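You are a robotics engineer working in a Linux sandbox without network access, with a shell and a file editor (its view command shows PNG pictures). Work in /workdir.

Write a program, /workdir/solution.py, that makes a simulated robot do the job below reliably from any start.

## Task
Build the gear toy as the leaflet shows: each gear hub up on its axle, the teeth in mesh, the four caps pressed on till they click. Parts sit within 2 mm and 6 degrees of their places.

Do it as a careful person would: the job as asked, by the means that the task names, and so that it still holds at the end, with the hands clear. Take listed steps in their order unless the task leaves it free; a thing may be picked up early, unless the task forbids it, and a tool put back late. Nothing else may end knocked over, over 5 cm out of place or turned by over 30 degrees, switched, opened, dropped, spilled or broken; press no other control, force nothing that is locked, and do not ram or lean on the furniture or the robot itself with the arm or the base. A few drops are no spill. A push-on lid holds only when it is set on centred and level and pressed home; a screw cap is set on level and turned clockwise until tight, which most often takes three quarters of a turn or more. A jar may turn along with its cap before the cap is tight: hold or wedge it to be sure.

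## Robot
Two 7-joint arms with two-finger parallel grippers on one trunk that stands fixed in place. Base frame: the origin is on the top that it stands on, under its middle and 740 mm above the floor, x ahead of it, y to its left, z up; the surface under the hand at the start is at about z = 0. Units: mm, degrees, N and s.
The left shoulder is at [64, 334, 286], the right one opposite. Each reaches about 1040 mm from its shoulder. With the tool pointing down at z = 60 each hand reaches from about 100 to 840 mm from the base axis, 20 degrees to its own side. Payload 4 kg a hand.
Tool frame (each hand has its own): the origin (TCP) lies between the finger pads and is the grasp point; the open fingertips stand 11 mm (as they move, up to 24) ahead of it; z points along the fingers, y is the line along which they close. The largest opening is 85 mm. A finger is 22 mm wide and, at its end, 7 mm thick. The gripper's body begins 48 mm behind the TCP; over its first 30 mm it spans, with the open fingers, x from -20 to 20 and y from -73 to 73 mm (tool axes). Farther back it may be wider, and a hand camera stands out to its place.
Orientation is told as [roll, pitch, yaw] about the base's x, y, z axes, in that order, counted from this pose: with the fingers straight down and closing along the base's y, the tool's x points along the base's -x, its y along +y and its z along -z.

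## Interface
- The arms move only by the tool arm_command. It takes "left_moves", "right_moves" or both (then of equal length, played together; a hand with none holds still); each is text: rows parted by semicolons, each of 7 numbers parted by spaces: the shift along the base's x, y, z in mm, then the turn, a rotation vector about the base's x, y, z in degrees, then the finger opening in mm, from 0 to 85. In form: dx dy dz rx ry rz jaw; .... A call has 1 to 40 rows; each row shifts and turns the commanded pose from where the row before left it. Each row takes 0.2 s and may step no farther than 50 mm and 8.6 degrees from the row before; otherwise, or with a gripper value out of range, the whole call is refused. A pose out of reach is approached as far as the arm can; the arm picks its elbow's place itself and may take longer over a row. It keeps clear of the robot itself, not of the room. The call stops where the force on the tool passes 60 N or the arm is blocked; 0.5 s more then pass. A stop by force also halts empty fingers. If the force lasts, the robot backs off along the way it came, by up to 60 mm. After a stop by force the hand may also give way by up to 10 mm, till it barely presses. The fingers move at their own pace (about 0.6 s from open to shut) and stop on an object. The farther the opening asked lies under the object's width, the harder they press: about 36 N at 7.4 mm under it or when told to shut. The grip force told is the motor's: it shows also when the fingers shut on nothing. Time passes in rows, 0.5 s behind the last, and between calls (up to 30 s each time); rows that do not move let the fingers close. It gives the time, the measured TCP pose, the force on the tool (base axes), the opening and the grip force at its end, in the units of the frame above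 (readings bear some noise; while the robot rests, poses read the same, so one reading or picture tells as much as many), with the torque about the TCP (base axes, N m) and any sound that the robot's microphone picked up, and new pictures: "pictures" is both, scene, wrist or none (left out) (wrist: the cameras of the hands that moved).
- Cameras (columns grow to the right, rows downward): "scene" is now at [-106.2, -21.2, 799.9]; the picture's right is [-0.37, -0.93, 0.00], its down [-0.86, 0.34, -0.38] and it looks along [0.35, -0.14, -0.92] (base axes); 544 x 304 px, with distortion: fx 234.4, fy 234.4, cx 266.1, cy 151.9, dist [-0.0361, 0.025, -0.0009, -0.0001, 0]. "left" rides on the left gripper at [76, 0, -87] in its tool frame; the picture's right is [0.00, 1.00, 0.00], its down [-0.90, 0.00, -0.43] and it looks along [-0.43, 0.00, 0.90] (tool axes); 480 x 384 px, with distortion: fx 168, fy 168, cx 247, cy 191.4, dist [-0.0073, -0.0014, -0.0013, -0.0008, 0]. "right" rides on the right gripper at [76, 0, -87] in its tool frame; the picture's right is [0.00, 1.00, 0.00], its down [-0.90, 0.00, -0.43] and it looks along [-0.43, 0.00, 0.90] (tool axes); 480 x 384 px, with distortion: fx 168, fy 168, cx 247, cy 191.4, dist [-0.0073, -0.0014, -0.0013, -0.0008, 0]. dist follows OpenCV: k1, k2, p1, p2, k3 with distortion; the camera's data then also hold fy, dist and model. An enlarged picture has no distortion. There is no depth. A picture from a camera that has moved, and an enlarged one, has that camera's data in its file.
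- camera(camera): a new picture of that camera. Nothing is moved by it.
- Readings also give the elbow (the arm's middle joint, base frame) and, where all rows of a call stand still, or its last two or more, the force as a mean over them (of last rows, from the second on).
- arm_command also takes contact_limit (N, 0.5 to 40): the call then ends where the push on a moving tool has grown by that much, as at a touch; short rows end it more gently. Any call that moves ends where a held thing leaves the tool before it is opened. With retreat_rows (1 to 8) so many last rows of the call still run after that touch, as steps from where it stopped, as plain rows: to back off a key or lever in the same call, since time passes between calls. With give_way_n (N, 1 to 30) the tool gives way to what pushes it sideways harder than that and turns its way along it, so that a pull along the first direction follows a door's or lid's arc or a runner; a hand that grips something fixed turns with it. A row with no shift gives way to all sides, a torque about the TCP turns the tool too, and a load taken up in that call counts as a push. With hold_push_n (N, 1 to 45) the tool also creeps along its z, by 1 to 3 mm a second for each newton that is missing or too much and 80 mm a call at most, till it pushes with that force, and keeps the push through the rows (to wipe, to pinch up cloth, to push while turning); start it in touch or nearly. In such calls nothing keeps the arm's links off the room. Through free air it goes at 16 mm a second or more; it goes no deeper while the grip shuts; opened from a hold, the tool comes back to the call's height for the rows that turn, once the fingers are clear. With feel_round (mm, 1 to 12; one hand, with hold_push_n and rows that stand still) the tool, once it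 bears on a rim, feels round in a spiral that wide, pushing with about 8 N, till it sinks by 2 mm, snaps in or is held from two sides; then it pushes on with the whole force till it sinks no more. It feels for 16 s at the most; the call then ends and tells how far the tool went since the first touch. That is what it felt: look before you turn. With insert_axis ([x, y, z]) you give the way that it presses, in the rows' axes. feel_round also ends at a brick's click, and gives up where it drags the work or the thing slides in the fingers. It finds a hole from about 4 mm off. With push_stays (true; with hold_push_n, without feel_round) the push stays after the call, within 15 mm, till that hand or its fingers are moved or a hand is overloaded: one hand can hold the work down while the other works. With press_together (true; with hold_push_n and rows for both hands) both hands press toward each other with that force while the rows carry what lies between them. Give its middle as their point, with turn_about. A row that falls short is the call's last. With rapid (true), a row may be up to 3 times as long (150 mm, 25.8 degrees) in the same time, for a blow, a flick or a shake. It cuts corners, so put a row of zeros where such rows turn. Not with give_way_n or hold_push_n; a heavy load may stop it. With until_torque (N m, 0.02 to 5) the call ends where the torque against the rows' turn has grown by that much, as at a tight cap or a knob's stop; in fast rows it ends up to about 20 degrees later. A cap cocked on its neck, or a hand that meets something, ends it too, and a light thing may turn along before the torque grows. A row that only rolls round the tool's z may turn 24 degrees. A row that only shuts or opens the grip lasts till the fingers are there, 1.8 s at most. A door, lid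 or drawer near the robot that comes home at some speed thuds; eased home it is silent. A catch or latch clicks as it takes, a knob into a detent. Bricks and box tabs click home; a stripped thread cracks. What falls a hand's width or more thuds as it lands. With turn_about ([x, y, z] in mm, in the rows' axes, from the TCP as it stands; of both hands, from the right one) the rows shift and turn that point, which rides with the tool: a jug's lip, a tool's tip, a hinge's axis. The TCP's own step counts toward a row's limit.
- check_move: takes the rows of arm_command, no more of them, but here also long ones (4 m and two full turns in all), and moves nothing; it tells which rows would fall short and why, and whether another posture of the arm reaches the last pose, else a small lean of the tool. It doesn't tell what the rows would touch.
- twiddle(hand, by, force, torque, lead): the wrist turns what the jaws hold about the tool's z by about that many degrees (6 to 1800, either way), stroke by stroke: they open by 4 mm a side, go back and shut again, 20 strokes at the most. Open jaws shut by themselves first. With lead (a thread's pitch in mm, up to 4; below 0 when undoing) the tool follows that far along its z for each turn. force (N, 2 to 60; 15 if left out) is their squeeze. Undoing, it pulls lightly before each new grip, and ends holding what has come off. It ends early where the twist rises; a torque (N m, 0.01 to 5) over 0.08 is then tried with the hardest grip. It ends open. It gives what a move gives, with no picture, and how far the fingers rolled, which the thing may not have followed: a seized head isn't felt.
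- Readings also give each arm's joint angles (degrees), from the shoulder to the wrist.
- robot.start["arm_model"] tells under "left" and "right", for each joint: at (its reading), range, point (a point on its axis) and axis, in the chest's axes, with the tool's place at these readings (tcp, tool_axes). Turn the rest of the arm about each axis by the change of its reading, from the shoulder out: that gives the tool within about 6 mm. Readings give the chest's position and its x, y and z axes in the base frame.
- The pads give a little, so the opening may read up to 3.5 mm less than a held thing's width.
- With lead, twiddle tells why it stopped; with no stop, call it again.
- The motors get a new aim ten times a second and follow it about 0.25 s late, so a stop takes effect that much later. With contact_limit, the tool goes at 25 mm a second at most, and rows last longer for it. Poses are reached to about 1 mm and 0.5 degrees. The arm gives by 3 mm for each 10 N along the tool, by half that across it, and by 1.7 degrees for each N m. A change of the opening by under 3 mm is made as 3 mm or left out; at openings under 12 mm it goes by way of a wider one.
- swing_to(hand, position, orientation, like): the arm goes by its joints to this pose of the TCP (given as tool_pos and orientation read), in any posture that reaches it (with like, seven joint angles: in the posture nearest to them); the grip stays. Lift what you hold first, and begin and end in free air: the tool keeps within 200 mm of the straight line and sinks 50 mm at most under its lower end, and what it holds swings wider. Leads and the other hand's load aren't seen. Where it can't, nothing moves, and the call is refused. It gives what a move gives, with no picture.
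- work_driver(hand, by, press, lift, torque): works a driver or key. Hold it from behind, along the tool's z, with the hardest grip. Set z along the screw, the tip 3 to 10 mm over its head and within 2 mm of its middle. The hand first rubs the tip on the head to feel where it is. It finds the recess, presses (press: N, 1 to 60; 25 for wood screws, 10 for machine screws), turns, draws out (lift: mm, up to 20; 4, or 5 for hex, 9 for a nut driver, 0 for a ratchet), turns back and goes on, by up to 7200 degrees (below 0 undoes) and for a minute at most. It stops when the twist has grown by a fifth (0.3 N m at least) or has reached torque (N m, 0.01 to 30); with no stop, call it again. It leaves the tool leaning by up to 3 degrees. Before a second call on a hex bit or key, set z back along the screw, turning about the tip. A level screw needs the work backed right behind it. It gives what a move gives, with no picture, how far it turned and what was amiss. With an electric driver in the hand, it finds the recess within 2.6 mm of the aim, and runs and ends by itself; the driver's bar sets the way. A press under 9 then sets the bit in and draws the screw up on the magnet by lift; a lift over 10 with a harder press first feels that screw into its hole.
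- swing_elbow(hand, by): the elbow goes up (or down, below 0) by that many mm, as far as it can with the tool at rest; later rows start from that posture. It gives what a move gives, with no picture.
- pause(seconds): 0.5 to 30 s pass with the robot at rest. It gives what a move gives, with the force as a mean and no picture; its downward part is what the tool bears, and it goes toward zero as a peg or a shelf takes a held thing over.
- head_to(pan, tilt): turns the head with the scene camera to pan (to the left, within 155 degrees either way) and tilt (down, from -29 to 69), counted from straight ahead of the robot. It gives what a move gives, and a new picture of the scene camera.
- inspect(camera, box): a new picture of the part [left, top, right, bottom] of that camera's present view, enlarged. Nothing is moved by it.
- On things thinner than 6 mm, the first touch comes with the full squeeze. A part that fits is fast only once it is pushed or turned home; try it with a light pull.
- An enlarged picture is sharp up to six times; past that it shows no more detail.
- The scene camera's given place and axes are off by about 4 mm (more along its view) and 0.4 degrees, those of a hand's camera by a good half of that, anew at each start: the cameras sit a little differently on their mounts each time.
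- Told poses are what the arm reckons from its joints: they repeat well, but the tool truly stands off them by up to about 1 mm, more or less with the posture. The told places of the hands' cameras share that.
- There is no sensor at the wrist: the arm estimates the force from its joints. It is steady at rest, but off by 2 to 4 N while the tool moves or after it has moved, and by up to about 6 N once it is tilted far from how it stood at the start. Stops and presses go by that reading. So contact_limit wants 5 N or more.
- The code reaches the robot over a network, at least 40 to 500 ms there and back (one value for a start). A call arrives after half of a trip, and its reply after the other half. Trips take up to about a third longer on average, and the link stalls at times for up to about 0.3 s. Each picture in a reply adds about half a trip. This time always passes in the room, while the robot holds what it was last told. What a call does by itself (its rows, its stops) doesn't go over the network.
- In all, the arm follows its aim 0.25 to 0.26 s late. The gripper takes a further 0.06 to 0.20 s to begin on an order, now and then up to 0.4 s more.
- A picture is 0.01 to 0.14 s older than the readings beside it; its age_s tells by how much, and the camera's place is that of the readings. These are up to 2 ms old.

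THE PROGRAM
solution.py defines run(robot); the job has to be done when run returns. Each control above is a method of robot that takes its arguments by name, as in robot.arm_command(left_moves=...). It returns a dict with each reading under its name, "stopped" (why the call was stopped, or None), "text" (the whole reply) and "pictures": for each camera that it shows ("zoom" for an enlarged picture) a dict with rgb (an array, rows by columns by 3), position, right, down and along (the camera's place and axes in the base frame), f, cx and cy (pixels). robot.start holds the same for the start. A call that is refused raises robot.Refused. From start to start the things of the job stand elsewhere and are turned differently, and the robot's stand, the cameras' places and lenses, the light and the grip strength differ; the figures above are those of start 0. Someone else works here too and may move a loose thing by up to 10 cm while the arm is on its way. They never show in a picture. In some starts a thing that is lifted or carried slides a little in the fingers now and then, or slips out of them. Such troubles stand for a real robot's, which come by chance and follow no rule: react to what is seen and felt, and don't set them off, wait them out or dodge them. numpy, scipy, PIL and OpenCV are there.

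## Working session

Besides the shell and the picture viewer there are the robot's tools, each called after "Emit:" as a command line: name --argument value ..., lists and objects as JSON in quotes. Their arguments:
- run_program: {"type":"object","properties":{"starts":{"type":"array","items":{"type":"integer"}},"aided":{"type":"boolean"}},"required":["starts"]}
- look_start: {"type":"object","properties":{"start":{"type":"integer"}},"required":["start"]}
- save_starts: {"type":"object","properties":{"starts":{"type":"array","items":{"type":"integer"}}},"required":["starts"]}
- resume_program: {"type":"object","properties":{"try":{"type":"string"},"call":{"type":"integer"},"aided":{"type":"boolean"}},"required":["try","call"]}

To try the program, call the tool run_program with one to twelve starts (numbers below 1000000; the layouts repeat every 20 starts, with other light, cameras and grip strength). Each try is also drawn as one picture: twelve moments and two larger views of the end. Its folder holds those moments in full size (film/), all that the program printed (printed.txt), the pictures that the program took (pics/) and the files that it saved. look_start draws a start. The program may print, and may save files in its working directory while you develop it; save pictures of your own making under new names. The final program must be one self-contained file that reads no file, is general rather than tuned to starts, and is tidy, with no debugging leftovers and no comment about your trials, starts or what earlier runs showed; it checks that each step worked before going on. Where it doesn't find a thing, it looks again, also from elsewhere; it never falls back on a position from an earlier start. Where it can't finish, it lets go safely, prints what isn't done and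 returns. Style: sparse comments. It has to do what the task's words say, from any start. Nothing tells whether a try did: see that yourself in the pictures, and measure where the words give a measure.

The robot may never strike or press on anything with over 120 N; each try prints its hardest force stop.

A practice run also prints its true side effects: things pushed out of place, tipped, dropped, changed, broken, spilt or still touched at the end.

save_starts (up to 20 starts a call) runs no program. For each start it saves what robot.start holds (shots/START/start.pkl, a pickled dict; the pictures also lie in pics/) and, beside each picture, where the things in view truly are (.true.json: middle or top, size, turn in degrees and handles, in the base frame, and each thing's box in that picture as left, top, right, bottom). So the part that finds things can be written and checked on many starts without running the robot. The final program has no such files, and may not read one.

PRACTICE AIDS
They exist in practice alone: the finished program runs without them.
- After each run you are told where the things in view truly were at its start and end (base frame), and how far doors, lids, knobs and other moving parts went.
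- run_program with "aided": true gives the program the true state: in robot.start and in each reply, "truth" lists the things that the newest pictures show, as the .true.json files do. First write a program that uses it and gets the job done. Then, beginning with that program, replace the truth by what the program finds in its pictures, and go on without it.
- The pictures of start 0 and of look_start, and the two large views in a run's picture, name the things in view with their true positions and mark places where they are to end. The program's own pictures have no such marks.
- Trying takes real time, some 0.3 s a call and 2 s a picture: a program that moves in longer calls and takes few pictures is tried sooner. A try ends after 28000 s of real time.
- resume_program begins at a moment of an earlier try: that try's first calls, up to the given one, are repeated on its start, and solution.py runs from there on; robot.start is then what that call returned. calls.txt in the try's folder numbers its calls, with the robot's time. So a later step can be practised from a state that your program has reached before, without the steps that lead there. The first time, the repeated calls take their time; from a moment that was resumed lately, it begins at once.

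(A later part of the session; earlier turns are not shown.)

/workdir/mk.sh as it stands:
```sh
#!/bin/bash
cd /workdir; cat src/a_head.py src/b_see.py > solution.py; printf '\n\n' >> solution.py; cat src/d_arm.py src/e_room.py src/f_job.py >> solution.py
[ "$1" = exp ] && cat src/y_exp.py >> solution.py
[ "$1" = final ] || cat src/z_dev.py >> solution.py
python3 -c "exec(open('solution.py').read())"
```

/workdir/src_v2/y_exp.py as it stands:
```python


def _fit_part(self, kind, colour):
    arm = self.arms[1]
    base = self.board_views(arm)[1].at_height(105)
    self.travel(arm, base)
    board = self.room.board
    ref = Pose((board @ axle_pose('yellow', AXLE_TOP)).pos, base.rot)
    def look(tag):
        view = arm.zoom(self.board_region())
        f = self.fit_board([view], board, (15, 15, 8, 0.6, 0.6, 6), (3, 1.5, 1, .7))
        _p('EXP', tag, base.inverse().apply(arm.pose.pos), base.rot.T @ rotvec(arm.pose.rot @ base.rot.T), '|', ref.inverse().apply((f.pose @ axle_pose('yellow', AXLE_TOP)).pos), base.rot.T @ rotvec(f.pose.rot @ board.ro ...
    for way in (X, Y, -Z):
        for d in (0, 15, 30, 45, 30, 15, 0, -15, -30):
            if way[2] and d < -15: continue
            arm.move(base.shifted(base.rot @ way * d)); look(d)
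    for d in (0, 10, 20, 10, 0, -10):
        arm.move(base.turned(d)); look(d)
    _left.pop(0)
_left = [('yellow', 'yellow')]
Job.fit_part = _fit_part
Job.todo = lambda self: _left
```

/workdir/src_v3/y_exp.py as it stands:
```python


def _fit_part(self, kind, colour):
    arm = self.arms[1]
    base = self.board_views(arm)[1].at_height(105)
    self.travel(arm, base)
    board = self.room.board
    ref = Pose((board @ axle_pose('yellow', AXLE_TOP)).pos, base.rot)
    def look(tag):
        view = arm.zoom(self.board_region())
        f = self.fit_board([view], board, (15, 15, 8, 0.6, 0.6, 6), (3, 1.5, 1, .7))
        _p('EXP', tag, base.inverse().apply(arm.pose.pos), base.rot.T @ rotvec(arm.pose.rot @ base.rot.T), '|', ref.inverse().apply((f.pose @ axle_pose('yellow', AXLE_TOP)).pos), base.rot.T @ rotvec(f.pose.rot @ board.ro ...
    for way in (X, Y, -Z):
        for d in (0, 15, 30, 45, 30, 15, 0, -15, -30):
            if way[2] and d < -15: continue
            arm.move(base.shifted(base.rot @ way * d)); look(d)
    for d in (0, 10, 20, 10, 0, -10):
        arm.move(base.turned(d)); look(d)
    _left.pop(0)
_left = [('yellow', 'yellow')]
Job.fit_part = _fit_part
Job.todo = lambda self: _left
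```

```bash
cd /workdir && sed -n 1,380p src/f_job.py
```

```text
Grasp = namedtuple("Grasp", "cost arm hold direct")
Seating = namedtuple("Seating", "cost tool look")
LEANS = (0, 8, 16, 24, 32, 45, 57, 68)
BOARD_FREE = (15, 15, 1.5, 0.15, 0.15, 6)
SEARCH_PLACES = np.array([(160, 350), (160, -350), (380, 300), (380, -300), (150, 120), (150, -120), (370, 0)])


def rests(kind, hold, width):
    """Poses over the origin in which a held part may be let go on the table, as pairs of cost and pose.

    The cost counts the grips that it will still take to stand it upright, its tilt and the hand's."""
    options, overturned = [], (90, 110, 140) if kind == "cap" else (180,)
    for tilt in (*np.linspace(0, righting_tilt(kind), 8), *overturned):
        rest = Pose(rot=tipped(bearing(hold.axis), tilt))
        steep = 180 - (rest @ hold).tilt
        if steep < 72:
            hand, bottom = placed(rest @ hold, hand_spheres(round(width))), Part(kind, rest).bottom
            rise = max(-bottom, 1 - (hand[:, 2] - hand[:, 3]).min())
            if rise + bottom < 4:
                cost = 200 * (tilt > 80) + 60 * (tilt > 130) + min(tilt, 70) / 2 + strain(steep)
                options.append((cost, rest.shifted(rise * Z)))
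    return sorted(options, key=lambda option: option[0])


def strain(steep):
    """What it costs to hold the hand so many degrees off the vertical."""
    return steep / 4 + max(steep - 35, 0) ** 2 / 20


def region(pose, radius, top=25.0):
    return pose.apply(drum(radius, 0, top))


class Job:
    def __init__(self, robot):
        self.robot = robot
        self.mishaps = Setback, robot.Refused
        self.arms = [Arm(robot, side) for side in ("left", "right")]
        self.room = Room(self.arms)
        self.scene = None
        self.lost_at = None
        self.pressed = set()
        self.surveys = 0

    # Getting about

    def travel(self, arm, goal):
        if arm.pose.distance(goal) < 60 and arm.pose.angle(goal) < 12 and arm.move(goal):
            return
        for _, route in zip(range(4), self.room.routes(arm, goal)):
            start = arm.pose
            if all(arm.swing(stop) for stop in route) and arm.move(goal):
                return
            self.check_load(arm)
            if arm.stopped:
                arm.blocked.append(goal.xy)
                raise Setback(f"the {arm.side} arm met something")
            if arm.pose.distance(start) > 1:
                break
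        arm.barred.append(goal)
        raise NoWay(f"the {arm.side} arm found no way")

    def rise(self, arm, z):
        for _ in range(2):
            if arm.pose.z > z - 2 or arm.move(arm.aim.at_height(z)):
                return
            self.check_load(arm)
        raise Setback(f"the {arm.side} hand could not rise")

    def lift(self, arm):
        self.rise(arm, arm.aim.z + CARRY - arm.held().bottom)

    def park(self, arm):
        if arm.pose.distance(arm.parked) > 5:
            self.rise(arm, 110 if self.room.leaflet else 345)
            self.travel(arm, arm.parked)

    def make_way_for(self, arm):
        self.park(self.room.other(arm))

    def check_load(self, arm):
        if arm.load and ("left the tool" in arm.text or not -5.5 < arm.width - arm.taken.width < 3):
            kind, arm.load, self.lost_at = arm.load.kind, None, arm.pose.xy
            raise Setback(f"the {kind} part is not in the fingers")

    # Looking

    def board_region(self, margin=8.0):
        return self.room.board.apply(box((*(-BOARD_HALF - margin), BOARD_TOP), (*(BOARD_HALF + margin), 40)))

    def fit_board(self, view, guess, freedom=BOARD_FREE):
        return fit([view], board_model(self.room.gears, self.room.caps), guess, freedom, (10, 6, 3, 1.5, 1, 0.7))

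    def scene_board(self):
        view = self.scene.zoom(box((30, -330, 0), (560, 330, 0)))
        score, guess = find_board(view, (-40, -440), (640, 440))
        found = self.fit_board(view, guess)
        if score < 0.8 or found.share < 0.4:
            raise Setback("the board is not to be seen")
        return found.pose

    def scene_leaflet(self):
        score, leaflet = find_leaflet(self.scene.zoom(box((330, -400, 0), (640, 400, 0))), (250, -450), (700, 450))
        if score < 0.55:
            raise Setback("the leaflet is not to be seen")
        return leaflet

    def survey(self):
        """Finds the leaflet, the board and the loose parts from above."""
        room = self.room
        for arm in self.arms:
            self.park(arm)
        whole = self.robot.head_to(pan=0, tilt=65)["pictures"]["scene"]
        self.scene = self.scene or Camera(self.robot, "scene", whole)
        room.leaflet = self.scene_leaflet()
        room.board = self.scene_board()
        if not all(arm.calibrated for arm in self.arms):
            self.calibrate_all()
        self.take_stock([self.scene.zoom(box((x - 200, y - 290, 0), (x + 200, y + 290, 0)), room.screens())
                         for x in (90, 430) for y in (-240, 240)])
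        if self.surveys and self.todo():
            self.inspect_axle(self.face_board(), self.todo()[0])
        self.search()
        self.surveys += 1

    def take_stock(self, views):
        room, found = self.room, []
        room.loose = []
        for view in views:
            plan = Plan(view, 8, (-100, -560), (660, 560))
            found += [(kind, fit_upright(view, kind, spot)) for kind in set(room.missing()) for spot in spots_of(plan, kind)]
        for kind, f in sorted(found, key=lambda item: (item[0] == "cap", -item[1].share)):
            part = Part(kind, f.pose)
            apart = all(f.pose.distance(p.pose) > p.radius + 5 for p in room.loose)
            doubted = any(f.pose.distance(pose) < 15 for pose in room.refuted)
            on_table = room.beyond_board(f.pose.pos) > part.radius / 2 + 16
            if f.share > 0.6 and apart and on_table and not doubted and room.admits(part):
                room.loose.append(part)
        room.half_width = max([470, *(abs(p.pose.pos[1]) + 85 for p in room.loose)])

    def lookout(self, xy):
        """An arm and a pose from which it has a free view of a place on the table."""
        options = []
        for arm in self.arms:
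            for yaw in range(0, 360, 30):
                for back in (40, 80, 130):
                    pose = tool_pose(np.r_[xy, 170] - turn(Z, yaw)[:, 0] * back, yaw)
                    if self.room.has_room(arm, pose, 85, 12):
                        options.append((back + abs(arm.posture(pose).roll - 180) / 10 - arm.outward * xy[1] / 10, arm, pose))
        return min(options, key=lambda option: option[0])[1:] if options else None

    def search(self):
        """Looks with the hands' cameras for the parts that the head does not see."""
        room = self.room
        places = SEARCH_PLACES + turn(Z, 137 * self.surveys)[:2, 0] * 50 * (self.surveys > 0)
        if self.lost_at is not None:
            places = sorted([self.lost_at, *places], key=lambda xy: np.linalg.norm(xy - self.lost_at))
        for xy in places:
            lookout = room.missing() and self.lookout(xy)
            if not lookout:
                continue
            arm, pose = lookout
            with suppress(NoWay):
                self.make_way_for(arm)
                self.travel(arm, pose)
                arm.grip(85)
                for part in self.scan(arm, set(room.missing()), xy, 160):
                    if room.admits(part):
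                        room.loose.append(part)
        self.lost_at = None

    def scan(self, arm, kinds, xy, reach):
        """Yields the loose parts that a hand's camera sees near a place, however they lie; the nearest first."""
        screens = self.room.screens()
        view = arm.zoom(region(Pose.level(xy), reach), screens)
        plan = Plan(view, 8, xy - reach - 20, xy + reach + 20)
        spots = [(kind, spot) for kind in kinds for spot in spots_of(plan, kind)]
        for kind, spot in sorted(spots, key=lambda item: np.linalg.norm(item[1][:2] - xy))[:6]:
            found = self.identify(arm, kind, spot, screens)
            if found.share > 0.65:
                yield Part(kind, found.pose)

    def identify(self, arm, kind, spot, screens):
        room = self.room
        view = arm.zoom(region(Pose.level(spot), Part(kind, None).radius + 16), screens)
        floors, found = room.floors(spot, kind), fit_upright(view, kind, spot)
        if found.share > 0.9 and (floors == {0} or kind != "cap") and found.pose.z < 4 and found.pose.tilt < 2:
            return found
        fits = tumbled_cap_fits(view, spot, floors) if kind == "cap" else tumbled_gear_fits(view, kind, spot)
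        return max(fits, key=lambda f: f.share - room.oddity(Part(kind, f.pose)))

    def spot(self, arm, part):
        """Looks afresh for a loose part, which may have been moved."""
        others = [p.middle for p in self.room.loose if p is not part and p.kind == part.kind]
        for seen in self.scan(arm, [part.kind], part.middle[:2], 110 + part.radius):
            if all(np.linalg.norm(seen.middle - other) > 12 for other in others):
                return self.update(part, seen.pose)
        raise self.doubt(part, f"the {part.kind} part is not where it was")

    def doubt(self, part, why):
        """Has the next survey look for a part with a hand's camera."""
        self.room.refuted.append(part.pose)
        self.lost_at = part.pose.xy
        return Setback(why)

    def update(self, part, pose):
        moved = Part(part.kind, pose)
        self.room.loose = [moved if p is part else p for p in self.room.loose]
        return moved

    def measure(self, arm, part, earlier=()):
        view = arm.zoom(region(part.pose, part.radius + 6, 20))
        if part.kind == "cap":
            return fit_cap([*earlier, view], part.pose, 1.5, (3, 2, 1.2, 0.8, 0.5))
        return fit_gear(view, part.kind, part.pose, 4, (9, 9, 3, 2, 2, 9), covers=self.room.axle_solids(), known=True)

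    def look_at_board(self, arm, freedom=BOARD_FREE):
        screens = arm.held().solids if arm.load else ()
        found = self.fit_board(arm.zoom(self.board_region(), screens), self.room.board, freedom)
        if found.share < 0.7:
            xy = self.room.board.xy
            wide = arm.zoom(self.board_region(110), screens)
            self.room.board = self.fit_board(wide, find_board(wide, xy - 260, xy + 260)[1], freedom).pose
            found = self.fit_board(arm.zoom(self.board_region(), screens), self.room.board, freedom)
        if found.share < 0.6:
            raise Setback("the board is not where it was")
        self.room.board = Pose.level(found.pose.xy, 0, found.pose.yaw)
        return found

    def board_views(self, arm):
        """Tool poses that see the board from well apart sides."""
        options = []
        for yaw in range(0, 360, 15):
            for back in (60, 20, 100):
                pose = tool_pose(self.room.board.pos + turn(Z, yaw) @ (-back, 0, 125), yaw)
                if self.room.has_room(arm, pose, arm.width, 12):
                    options.append(pose)
                    break
        options.sort(key=lambda pose: arm.posture(pose).roll)
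        if len(options) < 3:
            raise Setback(f"the {arm.side} hand gets no view of the board")
        spare = max(len(options) - 13, 0) // 2
        return [options[i] for i in (spare, len(options) // 2, -1 - spare)][::-int(arm.outward)]

    def face_board(self):
        arm = min(self.arms, key=lambda arm: arm.pose.z)
        self.make_way_for(arm)
        self.travel(arm, self.board_views(arm)[1])
        arm.grip(85)
        self.look_at_board(arm)
        return arm

    def calibrate(self, arm):
        """Finds how the hand's camera truly sits, from views of the board."""
        self.make_way_for(arm)
        arm.camera.error, matches = Pose(), []
        for pose in self.board_views(arm):
            self.travel(arm, pose)
            matches += self.look_at_board(arm, (15, 15, 8, 0.6, 0.6, 6)).matches

        def residuals(x):
            board = Pose.level(x[6:8], 0, x[8])
            for m in matches:
                m.view.pose = m.view.told @ nudged(Pose(), x[:6])
            return np.concatenate([*(misses(m, board) for m in matches), x[:3] / 4, x[3:6] / 0.4])

        guess = np.r_[np.zeros(6), self.room.board.xy, self.room.board.yaw]
        result = least_squares(residuals, guess, loss="soft_l1", f_scale=0.5, x_scale=np.r_[1, 1, 1, .2, .2, .2, 1, 1, .2])
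        if np.percentile(np.abs(result.fun), 75) > 1.5 or np.abs(result.x[:3]).max() > 10:
            raise Setback("the views of the board disagree")
        arm.camera.error, arm.calibrated = nudged(Pose(), result.x[:6]), True
        self.room.board = Pose.level(result.x[6:8], 0, result.x[8])
        self.park(arm)

    def calibrate_all(self):
        for arm in self.arms:
            if not arm.calibrated:
                self.calibrate(arm)
        seen, camera = self.scene_board(), self.scene.whole.pose
        if seen.distance(self.room.board) < 25:
            self.scene.error = Pose(camera.rot.T @ (self.room.board.pos - seen.pos))
            self.room.leaflet = self.scene_leaflet()

    def look_at_load(self, arm):
        """Finds how the part sits in the fingers, where it may have slid or pivoted."""
        self.check_load(arm)
        if arm.taken.by_rim:
            return
        kind, guess = arm.held()
        view = arm.zoom(region(guess, arm.load.radius + 8, 20))
        pads, fits = arm.pose @ Pose((TIP - 6) * Z), []
        for pivot in (0, 8, -8, 16, -16, 24, -24):
            start = pads @ Pose(rot=turn(Y, pivot)) @ pads.inverse() @ guess
            if kind == "cap":
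                fits.append(fit([view], cap_model(EITHER_WAY), start, (0.3, 1, 4, 0.1, 2, 0.1), (3, 2, 1.2, 0.8, 0.5), pads.rot))
            else:
                fits.append(fit_gear(view, kind, start, 3, (3, 1, 3, 1, 8, 3), held_by=pads))
            if fits[-1].share > 0.75:
                break
        found = best_of(fits)
        if found.share > 0.5:
            arm.load = Part(kind, arm.pose.inverse() @ found.pose)
        return found

    def look_at_gear(self, arm, colour, board, freedom):
        """The fit of a gear on its axle."""
        room = self.room
        seat = board @ axle_pose(colour, SEAT, room.gears.get(colour, 0))
        view = arm.zoom(region(seat, tip_radius(colour) + 5, 38), arm.held().solids if arm.load else ())
        covers = room.axle_solids() + [s for p in room.fitted() if p.kind == "cap" for s in p.solids]
        return best_of(fit_gear(view, colour, seat.shifted(z * Z), 1, freedom, True, covers) for z in (0, PLATE))

    def look_at_cap(self, gear):
        """The fit of a cap on the axle of a gear, in the picture of that gear."""
        seat, views = gear.pose.shifted((CAP_SEAT - SEAT) * Z), [gear.matches[0].view]
        upward = (0.2, 0.2, 3, 0.1, 0.1, 0.1)
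        return best_of(fit(views, cap_model(EITHER_WAY), seat.shifted(z * Z), upward, (2, 1.2, 0.8)) for z in (0, 3))

    def inspect_axle(self, arm, colour):
        """Notes what sits on an axle, and how well."""
        room = self.room
        gear = self.look_at_gear(arm, colour, room.board, (2, 2, 4, 1, 1, 9))
        if gear.share < 0.6 or np.linalg.norm(gear.pose.xy - (room.board @ axle_pose(colour)).xy) > 3.5:
            return
        if gear.pose.z < SEAT + 3 and gear.pose.tilt < 3:
            room.gears[colour] = wrap(gear.pose.yaw - room.board.yaw)
        elif colour not in room.gears:
            room.loose.append(Part(colour, gear.pose))
        if len(room.gears) == 4 and colour not in room.home:
            cap = self.look_at_cap(gear)
            room.caps.discard(colour)
            if cap.share > 0.7:
                room.caps.add(colour)
                if cap.pose.z - gear.pose.z < CAP_SEAT - SEAT + 1.2 and colour in self.pressed:
                    room.home.add(colour)

    # Planning

    def seatings(self, arm, kind, colour, hold):
        """Ways to bring a held part onto its axle, with the pose to look at the axle from; the best first."""
        room, options = self.room, []
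        level, part = CAP_SEAT if kind == "cap" else SEAT, Part(kind, Pose())
        for yaw in [0] if kind == "red" else range(0, 360, 15):
            seat = room.board @ axle_pose(colour, level, yaw)
            tool = seat @ hold
            above = tool.shifted((CARRY - level) * Z)
            if not (arm.reaches(tool, 5) and arm.reaches(above, 5) and arm.reaches(tool.turned(15)) and arm.reaches(tool.turned(-15))):
                continue
            gap = room.gap(arm, tool, part.width + 10, seat.xy)
            front = unit(tool.rot[:, 0] * (1, 1, 0))
            for aside in (0, 50, -50) if gap > 2 else ():
                look = above.shifted(turn(Z, aside) @ front * -(part.radius + 24))
                if room.has_room(arm, look, part.width, 4):
                    cost = abs(aside) / 10 - min(gap, 12) + abs(arm.posture(tool).roll - 180) / 60
                    if kind in COLOURS[1:]:
                        mate = room.board @ axle_pose(COLOURS[COLOURS.index(kind) - 1])
                        cost -= 6 * min(front @ unit(mate.pos - seat.pos), 0.3)
                    options.append(Seating(cost, tool, look))
                    break
        return sorted(options, key=lambda option: option.cost)

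    def grasps(self, part, colour, leans=LEANS):
        """Ways to pick up a part, the best first, and whether it can then go straight onto its axle."""
        options, base = [], part.footing
        for arm in self.arms:
            across = max(-base.pos[1] * arm.outward, 0)
            can_seat = cache(lambda yaw: bool(self.seatings(arm, part.kind, colour, part.hold(yaw))))
            for lean in leans:
                before = len(options)
                for yaw, sign in product(part.grip_yaws(), (1, -1) if lean else (1,)):
                    hold = part.hold(yaw, sign * lean)
                    tool = base @ hold
                    if tool.tilt < 110 or not all(arm.reaches(tool.shifted(up * base.axis), 5) for up in (0, HOVER)):
                        continue
                    gap = min(self.room.gap(arm, tool.shifted(up * base.axis), part.opening, base.xy) for up in (0, 42))
                    if gap > 1.5:
                        straight = (part.pose.inverse() @ tool).tilt > 175
                        direct = straight and can_seat(yaw if part.kind == "red" else 0)
                        cost = lean / 2 + strain(180 - tool.tilt) - min(gap, 12) + across / 25
                        if not direct:
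```

```bash
cd /workdir && sed -n 380,700p src/f_job.py; cat src/y_exp.py src/z_dev.py summ.py ed.py
```

```text
                        if not direct:
                            ways = rests(part.kind, part.pose.inverse() @ tool, part.width)
                            cost += 50 + (ways[0][0] if ways else np.inf)
                        cost += abs(arm.posture(tool).roll - 180) / 60 + 3 * (arm.pose.z > 300)
                        options.append(Grasp(cost, arm, hold, direct))
                if len(options) > before + 4 and part.pose.tilt < 4:
                    break
        return sorted(options, key=lambda option: option.cost)

    def free_spot(self, arm, colour, taken):
        """Where and how to set the held part down, so that the next grip brings it nearer to its axle."""
        room, kind, hold = self.room, arm.load.kind, arm.load.pose.inverse()
        spots = [np.array([x, y, 0]) for x in range(130, 480, 30) for y in range(-270, 271, 30)]
        spots = [spot for spot in spots if all(np.linalg.norm(spot[:2] - xy) > 70 for xy in taken)]
        spots.sort(key=lambda spot: np.linalg.norm(spot - arm.pose.pos))
        bodies = (np.array([[*spot[:2], 10, arm.load.radius + 28]]) for spot in spots)
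        spots = [spot for spot, body in zip(spots, bodies) if min(room.tall_gap(arm, body), room.low_gap(body)) > 0]
        for (_, rest), spot in product(rests(kind, hold, arm.taken.width), spots):
            for spin in sorted(range(-180, 180, 20), key=abs):
                part = Part(kind, rest.turned(arm.pose.yaw - (rest @ hold).yaw + spin).shifted(spot))
                tool = part.pose @ hold
                if (arm.reaches(tool, 5) and arm.reaches(tool.shifted(HOVER * Z), 5)
                        and room.gap(arm, tool, arm.taken.opening) > 8):
                    settled = part.settled()
                    upright = settled.pose.tilt < 4
                    best = self.grasps(settled, colour, [0] if upright else LEANS[4:])[:1]
                    if best and (best[0].direct if upright else best[0].cost < 240):
                        return part.pose, settled
                    break
        raise Setback("there is no free spot")

    # Handling

    def close_on(self, arm, part, hold):
        """Goes down round a part, looking on the way, and grips it; False if the part has gone."""
        views = []
        for height in (42, 0):
            base = part.footing
            goal = (base @ hold).shifted(height * base.axis)
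            abreast = goal.shifted(base.axis * ((arm.aim.pos - goal.pos) @ base.axis))
            if not (arm.move(abreast) and arm.move(goal, contact_limit=8)):
                if not arm.stopped:
                    arm.barred.append(goal)
                return False
            found = self.measure(arm, part, views)
            views = [m.view for m in found.matches]
            if found.share < 0.5 or not part.stands_like(Part(part.kind, found.pose), 4 + height / 7):
                return False
            part = self.update(part, found.pose)
        arm.grip(part.width - 9)
        arm.taken, arm.load = part, Part(part.kind, arm.pose.inverse() @ part.pose).squared()
        self.check_load(arm)
        self.room.loose = [p for p in self.room.loose if p is not part]
        return True

    def pick(self, kind, colour):
        """Takes the loose part of a kind that is nearest to an axle and lifts it; returns how."""
        room = self.room
        for _ in range(12):
            axle = room.board @ axle_pose(colour)
            parts = sorted((p for p in room.loose if p.kind == kind), key=lambda p: p.pose.distance(axle))
            if not parts:
                raise Setback(f"no {kind} part is to be seen")
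            part, grasp = next(((p, g) for p in parts for g in self.grasps(p, colour)), (parts[0], None))
            if not grasp:
                raise self.doubt(part, f"no hand gets at the {kind} part")
            arm = grasp.arm
            self.make_way_for(arm)
            with suppress(NoWay):
                self.travel(arm, (part.footing @ grasp.hold).shifted(HOVER * part.footing.axis))
                hover = arm.aim
                arm.grip(part.opening)
                seen = self.spot(arm, part)
                if seen.stands_like(part, 12):
                    if self.close_on(arm, seen, grasp.hold):
                        self.lift(arm)
                        return grasp
                    arm.move(hover)
        raise Setback(f"the {kind} part is not to be had")

    def let_go(self, arm, gap=10):
        arm.load = None
        for more in (-2, 2, gap):
            arm.grip(min(arm.taken.width + more, 85))
        self.rise(arm, max(arm.aim.z + 55, 105))

    def set_down(self, arm, colour):
        taken = []
        for _ in range(20):
            rest, settled = self.free_spot(arm, colour, taken)
            with suppress(NoWay):
                self.travel(arm, (rest @ arm.load.pose.inverse()).shifted(CARRY * Z))
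                self.look_at_load(arm)
                tool = rest @ arm.load.pose.inverse()
                arm.move(tool.shifted(-2 * Z), contact_limit=6)
                self.check_load(arm)
                if arm.pose.z < tool.z + 4:
                    self.room.loose.append(settled)
                    return self.let_go(arm, 18)
                taken.append(rest.xy)
                self.lift(arm)
        raise Setback("the part cannot be set down")

    def aim_at_axle(self, arm, colour):
        """Carries the held part beside its axle, looks, and returns the pose in which it would be seated."""
        room, kind = self.room, arm.load.kind
        for _ in range(8):
            planned = room.board
            seating = next(iter(self.seatings(arm, kind, colour, arm.load.pose.inverse())), None)
            if not seating:
                return None
            with suppress(NoWay):
                self.travel(arm, seating.look)
                self.look_at_load(arm)
                board = self.look_at_board(arm).pose
                if room.board.distance(planned) < 8 and room.board.angle(planned) < 6 and arm.held().pose.tilt < 4:
                    top = board @ axle_pose(colour, AXLE_TOP)
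                    if kind == "cap":
                        return Pose.level(top.xy, CAP_SEAT, arm.held().pose.yaw)
                    return Pose.level(top.xy, SEAT, board.yaw if kind == "red" else self.meshing_yaw(arm, colour))
        raise Setback(f"the {kind} part does not get to its axle")

    def meshing_yaw(self, arm, colour):
        """The turn nearest to its present one at which the held gear's teeth fit between those of the gear before it."""
        room, mate = self.room, COLOURS[COLOURS.index(colour) - 1]
        found = self.look_at_gear(arm, mate, room.board, (1, 1, 1.5, 0.2, 0.2, 6))
        if found.share > 0.7:
            room.gears[mate] = wrap(found.pose.yaw - room.board.yaw)
        line, yaw = bearing(np.subtract(AXLES[colour], AXLES[mate])), arm.held().pose.yaw
        meshed = room.board.yaw + line + 180 - (180 - TEETH[mate] * (line - room.gears[mate])) / TEETH[colour]
        return yaw + wrap(meshed - yaw, 360 / TEETH[colour])

    def lower(self, arm, seat, to, limit=8):
        """Lowers the held part till it touches or is at a height over its seat; returns its height over the seat."""
        arm.move(arm.aim.shifted((seat.z + to - arm.held().pose.z) * Z), step=4, contact_limit=limit)
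        self.check_load(arm)
        return arm.held().pose.z - seat.z

    def thread(self, arm, seat, colour):
        """Brings the held part's hole over the axle's end; False if it does not get there."""
        tool, top = seat @ arm.load.pose.inverse(), AXLE_TOP - seat.z
        for aside in (np.zeros(3), *ring(1.4, 0, np.radians([0, 180, 90, 270]))[0]):
            above = tool.shifted(tool.rot @ aside + (top + 3) * Z)
            if not (arm.move(above.at_height(arm.aim.z), contact_limit=15) and arm.move(above, contact_limit=10)):
                break
            height = self.lower(arm, seat, top - 5)
            if top - 3 < height < top - 0.9:
                height = self.lower(arm, seat, top - 5, 14)
            if height < top - 3:
                axle = self.look_at_board(arm).pose @ axle_pose(colour)
                return np.linalg.norm(axle.xy - arm.held().pose.xy) < 3.5
            arm.move(arm.aim.at_height(above.z))
        self.check_load(arm)
        return False

    def spin(self, arm, degrees):
        """Turns the held part about its own axis."""
        arm.move((arm.aim @ arm.load.pose).turned(degrees) @ arm.load.pose.inverse())

    def seat_gear(self, arm, seat, colour):
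        for nudge in (0, 0, 0.07, -0.07, 0.15, -0.15):
            self.look_at_load(arm)
            yaw = seat.yaw if colour == "red" else self.meshing_yaw(arm, colour) + nudge * 360 / TEETH[colour]
            self.spin(arm, wrap(yaw - arm.held().pose.yaw))
            if self.lower(arm, seat, -1) < 2.5:
                return self.let_go(arm)
            arm.move(arm.aim.shifted(3 * Z))

    def seat_cap(self, arm, seat, colour):
        for limit in (10, 18, 28):
            self.lower(arm, seat, -4 - 0.4 * limit, limit)
            if "snap" in arm.text:
                self.pressed.add(colour)
                break
        self.let_go(arm, 6)

    def put_on(self, arm, colour):
        """Brings the held part onto its axle and lets go; else lifts it clear again."""
        finish = self.seat_cap if arm.load.kind == "cap" else self.seat_gear
        seat = self.aim_at_axle(arm, colour)
        if seat and self.thread(arm, seat, colour):
            finish(arm, seat, colour)
        if arm.load:
            self.lift(arm)
        return not arm.load

    def fit_part(self, kind, colour):
        for _ in range(8):
            grasp = self.pick(kind, colour)
            if grasp.direct and any(self.put_on(grasp.arm, colour) for _ in range(2)):
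                return self.inspect_axle(grasp.arm, colour)
            self.set_down(grasp.arm, colour)
        raise Setback(f"the {kind} part does not get onto its axle")

    def press_cap(self, colour):
        """Presses a cap that sits on its axle home with the shut fingers."""
        room, hold = self.room, tool_pose((0, 0, CAP_TOP + TIP), 0)
        options = [(seating, arm) for arm in self.arms for seating in self.seatings(arm, "cap", colour, hold)]
        if not options:
            raise Setback(f"no hand gets at the {colour} gear's cap")
        seating, arm = min(options, key=lambda option: option[0].cost + option[1].pose.z / 20)
        self.make_way_for(arm)
        self.travel(arm, seating.look)
        arm.grip(0)
        top = self.look_at_board(arm).pose @ axle_pose(colour, CAP_SEAT + CAP_TOP)
        tool = Pose(top.pos + TIP * Z, seating.tool.rot)
        if arm.move(tool.at_height(arm.aim.z), contact_limit=10) and not arm.move(tool.shifted(-3 * Z), contact_limit=6):
            arm.command([np.zeros(6)] * 15, hold_push_n=45)
            arm.aim = arm.pose
            self.pressed.add(colour)
        self.rise(arm, 115)
        arm.grip(40)
        self.inspect_axle(arm, colour)

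    def crank_is_set(self):
        """Looks at the crank; if it does not point along the board as in the leaflet, turns the red gear toward that."""
        room = self.room
        self.inspect_axle(self.face_board(), "red")
        if abs(room.gears["red"]) < 2.5:
            return True
        gear, by = room.fitted()[0], np.clip(-room.gears["red"], -30, 30)
        for grasp in self.grasps(gear, "red", [0]):
            arm, tool = grasp.arm, gear.footing @ grasp.hold
            if arm.reaches(tool.turned(by), 3) and room.gap(arm, tool.turned(by), gear.opening, tool.xy) > 1.5:
                self.make_way_for(arm)
                self.travel(arm, tool.shifted(HOVER * Z))
                arm.grip(gear.opening)
                self.look_at_board(arm)
                if self.close_on(arm, room.fitted()[0], grasp.hold):
                    self.spin(arm, np.clip(wrap(room.board.yaw - arm.held().pose.yaw), -30, 30))
                    self.let_go(arm)
                self.rise(arm, 110)
                break
        return False

    def todo(self):
        """The colours of the axles that still need their gear, and then of those that need their cap."""
        room = self.room
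        return [c for c in COLOURS if c not in room.gears] + [c for c in COLOURS if c not in room.home]

    def progress(self):
        return len(self.room.gears) + len(self.room.caps) + len(self.room.home)

    def step(self):
        room, colour, before = self.room, self.todo()[0], self.progress()
        if colour not in room.gears:
            self.fit_part(colour, colour)
        elif colour not in room.caps:
            self.fit_part("cap", colour)
        else:
            self.press_cap(colour)
        if self.progress() <= before:
            raise Setback(f"the part on the {colour} gear's axle is not seen seated")

    def empty_hand(self, arm):
        """Sets down what a hand still holds; a gear that sits on its axle stays there."""
        self.check_load(arm)
        if arm.load and arm.load.kind in self.room.gears:
            self.let_go(arm)
        elif arm.load:
            self.lift(arm)
            self.set_down(arm, self.todo()[0])

    def attempt(self):
        for arm in self.arms:
            self.empty_hand(arm)
        self.survey()
        while self.todo():
            self.step()
        if not any(self.crank_is_set() for _ in range(4)):
            raise Setback("the crank does not point as in the leaflet")

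    def withdraw(self, arm):
        with suppress(*self.mishaps):
            self.empty_hand(arm)
        with suppress(*self.mishaps):
            if arm.load:
                arm.move(arm.aim.shifted(-arm.held().pose.z * Z), contact_limit=6)
                self.let_go(arm)
            self.park(arm)

    def build(self):
        attempts, done = Counter(), False
        while not done and attempts[self.progress()] < 7:
            attempts[self.progress()] += 1
            try:
                self.attempt()
                done = True
            except self.mishaps as mishap:
                print("Setback:", mishap)
        for arm in sorted(self.arms, key=lambda arm: arm.pose.z):
            self.withdraw(arm)
        undone = [f"the {c} gear" for c in COLOURS if c not in self.room.gears]
        undone += [f"the {c} gear's cap" for c in COLOURS if c not in self.room.home]
        print("The toy is built." if done else "Not done: " + (", ".join(undone) or "turning the crank into place"))


def run(robot):
    Job(robot).build()


_rng = np.random.default_rng(); _drops = Counter(); _aim = Job.aim_at_axle
_PLAN = {'red': 1, 'yellow': 2, 'blue': 2, 'green': 2, 'cap': 2}
def _aim_at_axle(self, arm, colour):
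    kind = arm.load.kind
    if _drops[kind, colour] >= _PLAN[kind]:
        return _aim(self, arm, colour)
    _drops[kind, colour] += 1
    seating = self.seatings(arm, kind, colour, arm.load.pose.inverse())[0]
    self.travel(arm, seating.look)
    for _ in range(50):
        xy = self.room.board.apply((*(_rng.uniform(-1, 1, 2) * (BOARD_HALF + 25)), 0))[:2]
        goal = Pose((*xy, arm.aim.z + _rng.uniform(0, 20)), arm.aim.rot)
        if self.room.has_room(arm, goal, 50, 10) and all(self.room.has_room(arm, goal.shifted(k * (arm.aim.pos - goal.pos)), 50, 4) for k in (0.3, 0.6)): break
    else: goal = arm.aim
    arm.move(goal)
    _p('DROP', kind, self.room.board.inverse().apply(goal.pos))
    arm.grip(grip_width(kind) + 14); arm.jaw = grip_width(kind) - 9
    self.robot.pause(seconds=2)
    self.check_load(arm)
Job.aim_at_axle = _aim_at_axle


# ---- development only ----
import time as _time, traceback as _tb
np.set_printoptions(precision=2, suppress=True, linewidth=200)
_LOG = []
def _p(*a):
    _LOG.append(' '.join(str(x) for x in a))
def _s(v):
    if isinstance(v, Pose): return f'[{v.pos[0]:.2f} {v.pos[1]:.2f} {v.pos[2]:.2f} y{v.yaw:.1f} r{rotvec(v.rot @ turn(Z, -v.yaw) @ (DOWN @ turn(Z, 180) if v.rot[2,2] < 0 else np.eye(3)))[:2] if v.rot[2,2] > 0 else round(180 - v.tilt, 1)}]'
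    if isinstance(v, Fit): return f'Fit({_s(v.pose)} {v.share:.2f} n{sum(m.tried for m in v.matches)})'
    if isinstance(v, Seating): return 'Seating'
    if isinstance(v, Part): return f'{v.kind}{_s(v.pose)}'
    if isinstance(v, Arm): return v.side
    if isinstance(v, View): return 'view'
    if isinstance(v, Grasp): return f'Grasp({v.cost:.0f} {v.arm.side} {_s(v.hold)} {v.direct})'
    if isinstance(v, (list, tuple)): return '(' + ','.join(_s(x) for x in v[:8]) + ')'
    if isinstance(v, np.ndarray): return str(v) if v.size < 9 else 'arr'
    if isinstance(v, float): return f'{v:.2f}'
    return str(v)
_depth = [0]; _calls = [0]
def _trace(cls, name, after=None, args=True):
    f = getattr(cls, name)
    def g(self, *a, **k):
        _p(' ' * _depth[0] + f'#{_calls[0]} >', name, *([_s(x) for x in a] if args else []))
        n = len(_LOG); _depth[0] += 1
        try: r = f(self, *a, **k)
        except Setback as e:
            _p(' ' * _depth[0] + '! ' + str(e)); raise
        finally: _depth[0] -= 1
        out = ('= ' + _s(r) if r is not None else '') + (' ' + after(self, *a) if after else '')
        if len(_LOG) == n: _LOG[-1] += ' ' + out
        elif out: _p(' ' * _depth[0] + '<', name, out)
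        return r
    setattr(cls, name, g)
for _n in [n for n in vars(Job) if n[0] != '_']:
    if _n in ('check_load', 'board_region', 'seatings', 'grasps', 'make_way_for', 'rise', 'load_height', 'update', 'park', 'board_views', 'holds', 'screens', 'todo', 'seat_of', 'spun', 'scan', 'rests', 'lookout', 'lift', 'step', 'fit_board', 'calibrate_all', 'empty_hand', 'progress', 'doubt', 'put_on', 'attempt', 'withdraw'): continue
    _trace(Job, _n, {'calibrate': lambda s, a: f'{a.camera.error.pos} {rotvec(a.camera.error.rot)}',
                     'take_stock': lambda s, *v: ' '.join(_s(p) for p in s.room.loose),
                     'look_at_load': lambda s, a, *r: _s(a.load),
                     'inspect_axle': lambda s, a, c: f'STATE {c in s.room.gears:d}{c in s.room.caps:d}{c in s.room.home:d}',
                     'pick': lambda s, *r: ' '.join(_s(a.load) for a in s.arms if a.load),
                     'lower': lambda s, a, *r: f'F{a.force} {_s(a.pose)}'}.get(_n))
_REC = []
def _strip(r):
    return {**r, 'pictures': {c: {**p, 'rgb': (p['rgb'].shape, int(p['rgb'].sum()))} for c, p in r.get('pictures', {}).items()}}
class _Robot:
    def __init__(s, r): s._r = r; s.start = r.start; s.Refused = r.Refused
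    def __getattr__(s, n):
        f = getattr(s._r, n)
        def g(**k):
            _calls[0] += 1
            try: r = f(**k); _REC.append((n, k, _strip(r)))
            except s.Refused as e:
                _REC.append((n, k, str(e)))
                _p(' ' * _depth[0] + f'#{_calls[0]} REFUSED', n, k if n == 'swing_to' else '', e); raise
            extra = [l for l in r['text'].split('\n') if l.strip() and 'joints allow' not in l and not l.startswith(('left_', 'right_', 't:', 'chest', 'head'))]
            if n != 'inspect' and (extra or r['stopped']): _p(' ' * _depth[0] + f'#{_calls[0]} t{r.get("t")}', n, 'STOP' if r['stopped'] else '', ' | '.join(extra).replace('the force on the tool changed by as much as was asked; the commanded pose now lies on the row\'s line, as far along as the tool got', 'contact')[:400])
            if r.get('truth') and n == 'head_to': _p('   TRUTH', '; '.join(f"{t['name']} {[round(v) for v in t['centre']]} t{t.get('tilt')}" for t in r['truth'] if 'gear' in t['name'] or 'cap' in t['name']))
            if n == 'swing_to':
                d = np.array(r[k['hand'] + '_joint angles']) - k['like']
                if np.abs(d).max() > 8: _p('   posture off', d, np.array(k['like']))
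            s.t = r.get('t', getattr(s, 't', 0)) if 't' in r else s.__dict__.get('t', 0)
            return r
        return g
    t = 0
_run = run
def run(robot):
    r = _Robot(robot); _REC.append(('start', {}, _strip(robot.start)))
    try: _run(r)
    except BaseException as e:
        _p(_tb.format_exc()); print(_tb.format_exc()[-600:])
    finally:
        import pickle; pickle.dump(_REC, open('rec.pkl', 'wb'))
        open('trace.txt', 'w').write('\n'.join(_LOG) + '\n')
        print('calls', _calls[0], 'time', r.t, 'cpu', round(_time.process_time()))
import sys,re
for run in sys.argv[1:]:
    print('==',run); out=''
    for l in open(run+'/trace.txt'):
        s=l.strip()
        if m:=re.match(r'(#\d+) > fit_part (\w+) (\w+)',s): out+=f'\n {m[1]} {m[2][:3]}:'
        elif m:=re.search(r'look_at_load (\w)\w+ = Fit\(\[\S+ \S+ (\S+) y(\S+) r\[(.*?)\]\] (\S+) n\d+\) \w+\[(\S+ \S+ \S+)',s): out+=f' {m[1].upper()}({m[5]} z{float(m[2]):.1f} y{float(m[3]):.0f})' if float(m[2])<50 else f' {m[1].upper()}({m[5]} {m[6]})'
        elif m:=re.search(r'lower .*= (\S+) F',s): out+=f' {float(m[1]):.1f}'
        elif 'snap' in s: out+=' SNAP'
        elif m:=re.search(r'> (crank_is_set|press_cap|search|close_on)',s): out+={'crank_is_set':'\n CRANK','press_cap':' PRESS','search':' S','close_on':' c'}[m[1]]
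        elif m:=re.search(r'identify.*= Fit\(\[\S+ \S+ (\S+) y\S+ r(.*?)\] (\S+) n',s): out+=f' id{m[3]}' if float(m[1])<4 else f' id({m[3]} z{m[1]} {m[2]})'
        elif '> set_down' in s: out+=' DOWN'
        elif 'left the tool' in s: out+=' SLIP'
        elif 'thud' in s: out+=' THUD'
        elif m:=re.search(r'look_at_gear.*\(2,2,4,1,1,9\) = Fit\(\[\S+ \S+ (\S+) y(\S+) r.*?\]\] (\S+)',s): out+=f' => z{float(m[1]):.1f} y{float(m[2]):.0f} {m[3]}'
        elif m:=re.search(r'look_at_cap.* = Fit\(\[\S+ \S+ (\S+) .*?\]\] (\S+)',s): out+=f' cap {m[1]} {m[2]}'
        elif s.startswith('DROP'): out+=' DROP'+str([round(float(v)) for v in s[s.index('[')+1:-1].split()[:2]])
        elif 'REFUSED' in s: out+=' REF'
        elif s.startswith('!') and not out.endswith(s): out+=' '+s
    print(out[1:])
def sub(fn,*pairs):
    s=open(fn).read()
    for a,b in pairs:
        assert s.count(a)==1,(fn,s.count(a),a)
        s=s.replace(a,b)
    open(fn,'w').write(s)
def between(fn,a,b,new):
    s=open(fn).read(); assert s.count(a)==1,(s.count(a),a); i=s.index(a); j=s.index(b,i+1) if b else len(s)
    open(fn,'w').write(s[:i]+new+s[j:])
```

```bash
cd /workdir && sed -i 's/arm.grip(grip_width(kind) + 14); arm.jaw = grip_width(kind) - 9/arm.grip(min(arm.taken.width + 14, 85)); arm.jaw = arm.taken.width - 9/' src/y_exp.py && ./mk.sh && cat cover.py && (time python3 cover.py 2>&1 | tail -30)
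```

```text
import pickle,sys,time,numpy as np
from truth import truth
g={}; exec(open('solution.py').read().split('# ---- development only')[0],g); globals().update(g)
class R:
    class Refused(Exception): pass
    def __init__(s,n): s.start=pickle.load(open(f'shots/{n}/start.pkl','rb'))
def setup(n):
    job=Job(R(n)); room=job.room
    for t in truth(n):
        c=t['centre']
        if t['name']=='gear board': room.board=Pose.level(c,0,t['yaw'])
        elif t['name']=='leaflet' and abs(c[1])<300: room.leaflet=Pose.level((c[0]-97,c[1]),0,t['yaw']+90)
        elif t['name']=='axle cap': room.loose.append(Part('cap',Pose.level(c)))
        elif t['name'].endswith(' gear'): room.loose.append(Part(t['name'].split()[0],Pose.level(c,0,t['yaw'])))
    room.half_width=max([470,*(abs(p.pose.pos[1])+85 for p in room.loose)])
    for a in job.arms: a.pose=a.aim=a.parked; a.joints=a.solve(a.parked)
    return job
def lean(gr): return round(180-gr.hold.tilt)
if __name__=='__main__':
  for n in range(20):
    job=setup(n); out=[]; t=time.time()
    for p in sorted(job.room.loose,key=lambda p:(COLOURS+('cap',)).index(p.kind)):
        gr=job.grasps(p,p.kind if p.kind!='cap' else 'blue')
        if gr:
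            a=gr[0].arm; base=p.footing; r=next(job.room.routes(a,(base@gr[0].hold).shifted(HOVER*Z)),None)
        out.append(f"{p.kind[:3]}:"+(f"{a.side[0]}{lean(gr[0])}{'*'*(not gr[0].direct)}{'' if r else ' NOROUTE'}" if gr else f'NONE{p.pose.xy}'))
    print(n,len(job.room.loose),' '.join(out),round(time.time()-t,1))
0 8 red:r0 yel:r8* blu:l0 gre:r0 cap:r0 cap:r0 cap:l8* cap:l0 2.0
1 8 red:r0 yel:l0 blu:r0 gre:l0 cap:l0 cap:r0 cap:l0 cap:r0 2.0
2 8 red:l0 yel:r0 blu:r0 gre:l0 cap:l0 cap:l0 cap:r0 cap:r0 2.6
3 8 red:r0 yel:l0 blu:l0 gre:r0 cap:r0 cap:r0 cap:r0 cap:r0 2.1
4 8 red:r0 yel:l0 blu:r0 gre:l0 cap:r0 cap:l0 cap:r0 cap:r0 2.2
5 8 red:r0 yel:r16* NOROUTE blu:r0 gre:r0 cap:l16* cap:r0 cap:r0 cap:l24* 4.2
6 8 red:r0 yel:r0 blu:l0 gre:l0 cap:l0 cap:l0 cap:r8* cap:r0 2.2
7 8 red:r0 yel:r0 blu:r0 gre:l0 cap:l0 cap:r0 cap:l0 cap:r0 1.8
8 8 red:r0 yel:r0 blu:r0 gre:l0 cap:l32* cap:l0 cap:r0 cap:l0 2.3
9 8 red:r0 yel:r0 blu:l0 gre:l0 cap:l0 cap:l0 cap:r0 cap:l0 2.1
10 8 red:l0 yel:l0 blu:r0 gre:r0 cap:l0 cap:l0 cap:r0 cap:r0 2.1
11 8 red:r0 yel:r0 blu:l8* gre:r0 cap:l0 cap:l0 cap:l0 cap:r0 2.2
12 8 red:l0 yel:r0 blu:l16* gre:l0 cap:l0 cap:r8* cap:r0 cap:l0 2.4
13 7 red:r0 yel:l0 blu:l0 gre:r0 cap:l0 cap:l0 cap:l0 1.6
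14 8 red:l8* yel:r0 blu:l0 gre:r0 cap:l0 cap:l24* cap:l0 cap:r0 2.2
15 8 red:r0 yel:r0 blu:r0 gre:r0 cap:r0 cap:l0 cap:l0 cap:l24* 2.3
16 8 red:r0 yel:l8* blu:r8* gre:r0 cap:r0 cap:l0 cap:r0 cap:l0 2.1
17 8 red:r0 yel:r0 blu:l0 gre:l0 cap:l0 cap:l0 cap:r0 cap:r0 2.5
18 8 red:r0 yel:l0 blu:l0 gre:r0 cap:l0 cap:r0 cap:l0 cap:l0 2.1
19 8 red:r0 yel:r0 blu:r0 gre:l0 cap:l0 cap:r0 cap:l0 cap:l0 1.9
real	0m45.620s
user	0m45.224s
sys	0m0.117s
```

Emit:
run_program --starts '[45,55,58]'

```text
start 45: the program ran to its end; ended at 797 s after 479 calls; force stops 0; side effects: none; picture: runs/020_start45/film.png
truly, at the start (base frame, mm): gear board middle [220.0, 140.0, 26.0], turned 179.0 degrees; red gear middle [423.0, -306.0, 17.0], turned -53.0 degrees; yellow gear middle [14.0, -136.0, 10.0], turned -47.0 degrees; blue gear middle [223.0, -3.0, 10.0], turned 65.0 degrees; green gear middle [325.0, -26.0, 10.0], turned 175.0 degrees; axle cap middle [263.0, 353.0, 9.0], turned -6.0 degrees; axle cap middle [250.0, 269.0, 9.0], turned -180.0 degrees; axle cap middle [285.0, -172.0, 9.0], turned -131.0 degrees; axle cap middle [139.0, -317.0, 9.0], turned 2.0 degrees; leaflet middle [529.0, 40.0, 133.0], turned -91.0 degrees
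truly, at the end (base frame, mm): gear board middle [220.0, 142.0, 26.0], turned 179.0 degrees; red gear middle [281.0, 146.0, 39.0], turned 179.0 degrees; yellow gear middle [235.0, 119.0, 32.0], turned 72.0 degrees; blue gear middle [197.0, 148.0, 32.0], turned -15.0 degrees; green gear middle [150.0, 122.0, 32.0], turned 171.0 degrees; axle cap middle [235.0, 119.0, 52.0], turned 11.0 degrees; axle cap middle [281.0, 146.0, 52.0], turned 119.0 degrees; axle cap middle [196.0, 148.0, 52.0], turned -66.0 degrees; axle cap middle [150.0, 122.0, 52.0], turned 101.0 degrees; lantern rib middle [310.0, 623.0, 75.0], turned -90.0 degrees; lantern rib middle [265.0, 623.0, 75.0], turned -90.0 degrees; lantern rib middle [220.0, 623.0, 75.0], turned -90.0 degrees; leaflet middle [529.0, 800.0, 133.0], turned -90.0 degrees; top plate middle [275.0, 485.0, 24.0], turned -86.0 degrees; lantern base middle [235.0, 800.0, 78.0], turned -90.0 degrees
Setback: the part on the green gear's axle is not seen seated
The toy is built.
calls 479 time 797.0 cpu 39

start 55: the program ran to its end; ended at 569 s after 340 calls; force stops 0; side effects: none; picture: runs/020_start55/film.png
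truly, at the start (base frame, mm): gear board middle [214.0, 128.0, 26.0], turned -163.0 degrees; red gear middle [258.0, -140.0, 17.0], turned 90.0 degrees; yellow gear middle [202.0, -26.0, 10.0], turned -114.0 degrees; blue gear middle [415.0, 132.0, 10.0], turned 144.0 degrees; green gear middle [373.0, -52.0, 10.0], turned -152.0 degrees; axle cap middle [224.0, 252.0, 9.0], turned 89.0 degrees; axle cap middle [423.0, 264.0, 9.0], turned 54.0 degrees; axle cap middle [431.0, 18.0, 9.0], turned -75.0 degrees; leaflet middle [579.0, -50.0, 133.0], turned -90.0 degrees; top plate middle [325.0, 435.0, 24.0], turned -86.0 degrees; lantern rib middle [360.0, 573.0, 75.0], turned -90.0 degrees; lantern rib middle [315.0, 573.0, 75.0], turned -90.0 degrees; lantern rib middle [270.0, 573.0, 75.0], turned -90.0 degrees
truly, at the end (base frame, mm): gear board middle [215.0, 128.0, 26.0], turned -163.0 degrees; red gear middle [272.0, 151.0, 39.0], turned -163.0 degrees; yellow gear middle [236.0, 111.0, 32.0], turned -130.0 degrees; blue gear middle [190.0, 127.0, 32.0], turned 92.0 degrees; green gear middle [154.0, 88.0, 32.0], turned -162.0 degrees; axle cap middle [271.0, 151.0, 52.0], turned 36.0 degrees; axle cap middle [190.0, 126.0, 52.0], turned 73.0 degrees; axle cap middle [236.0, 111.0, 52.0], turned -69.0 degrees; axle cap middle [154.0, 88.0, 52.0], turned -41.0 degrees; lantern rib middle [360.0, 573.0, 75.0], turned -90.0 degrees; lantern rib middle [315.0, 573.0, 75.0], turned -90.0 degrees; lantern rib middle [270.0, 573.0, 75.0], turned -90.0 degrees; leaflet middle [579.0, 750.0, 133.0], turned -90.0 degrees; top plate middle [325.0, 435.0, 24.0], turned -86.0 degrees; lantern base middle [285.0, 750.0, 78.0], turned -90.0 degrees
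The toy is built.
calls 340 time 569.1 cpu 16

start 58: the program ran to its end; ended at 488 s after 313 calls; force stops 0; side effects: none; picture: runs/020_start58/film.png
truly, at the start (base frame, mm): gear board middle [128.0, 0.0, 26.0], turned 92.0 degrees; red gear middle [347.0, -132.0, 17.0], turned 28.0 degrees; yellow gear middle [303.0, 35.0, 10.0], turned 177.0 degrees; blue gear middle [299.0, 136.0, 10.0], turned -39.0 degrees; green gear middle [106.0, 204.0, 10.0], turned 14.0 degrees; axle cap middle [405.0, 3.0, 9.0], turned 24.0 degrees; axle cap middle [171.0, 178.0, 9.0], turned -52.0 degrees; axle cap middle [115.0, -210.0, 9.0], turned 118.0 degrees; axle cap middle [287.0, -241.0, 9.0], turned 128.0 degrees; leaflet middle [529.0, 50.0, 133.0], turned -90.0 degrees; top plate middle [275.0, 535.0, 24.0], turned -86.0 degrees
truly, at the end (base frame, mm): gear board middle [128.0, 0.0, 26.0], turned 92.0 degrees; red gear middle [136.0, -61.0, 39.0], turned 92.0 degrees; yellow gear middle [106.0, -16.0, 32.0], turned 151.0 degrees; blue gear middle [132.0, 23.0, 32.0], turned -102.0 degrees; green gear middle [104.0, 68.0, 32.0], turned 130.0 degrees; axle cap middle [132.0, 24.0, 52.0], turned -78.0 degrees; axle cap middle [106.0, -17.0, 52.0], turned -20.0 degrees; axle cap middle [136.0, -61.0, 52.0], turned 88.0 degrees; axle cap middle [104.0, 69.0, 52.0], turned 120.0 degrees; lantern rib middle [310.0, 673.0, 75.0], turned -90.0 degrees; lantern rib middle [265.0, 673.0, 75.0], turned -90.0 degrees; top plate middle [275.0, 535.0, 24.0], turned -86.0 degrees; leaflet middle [529.0, 850.0, 133.0], turned -90.0 degrees
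The toy is built.
calls 313 time 488.4 cpu 16
```

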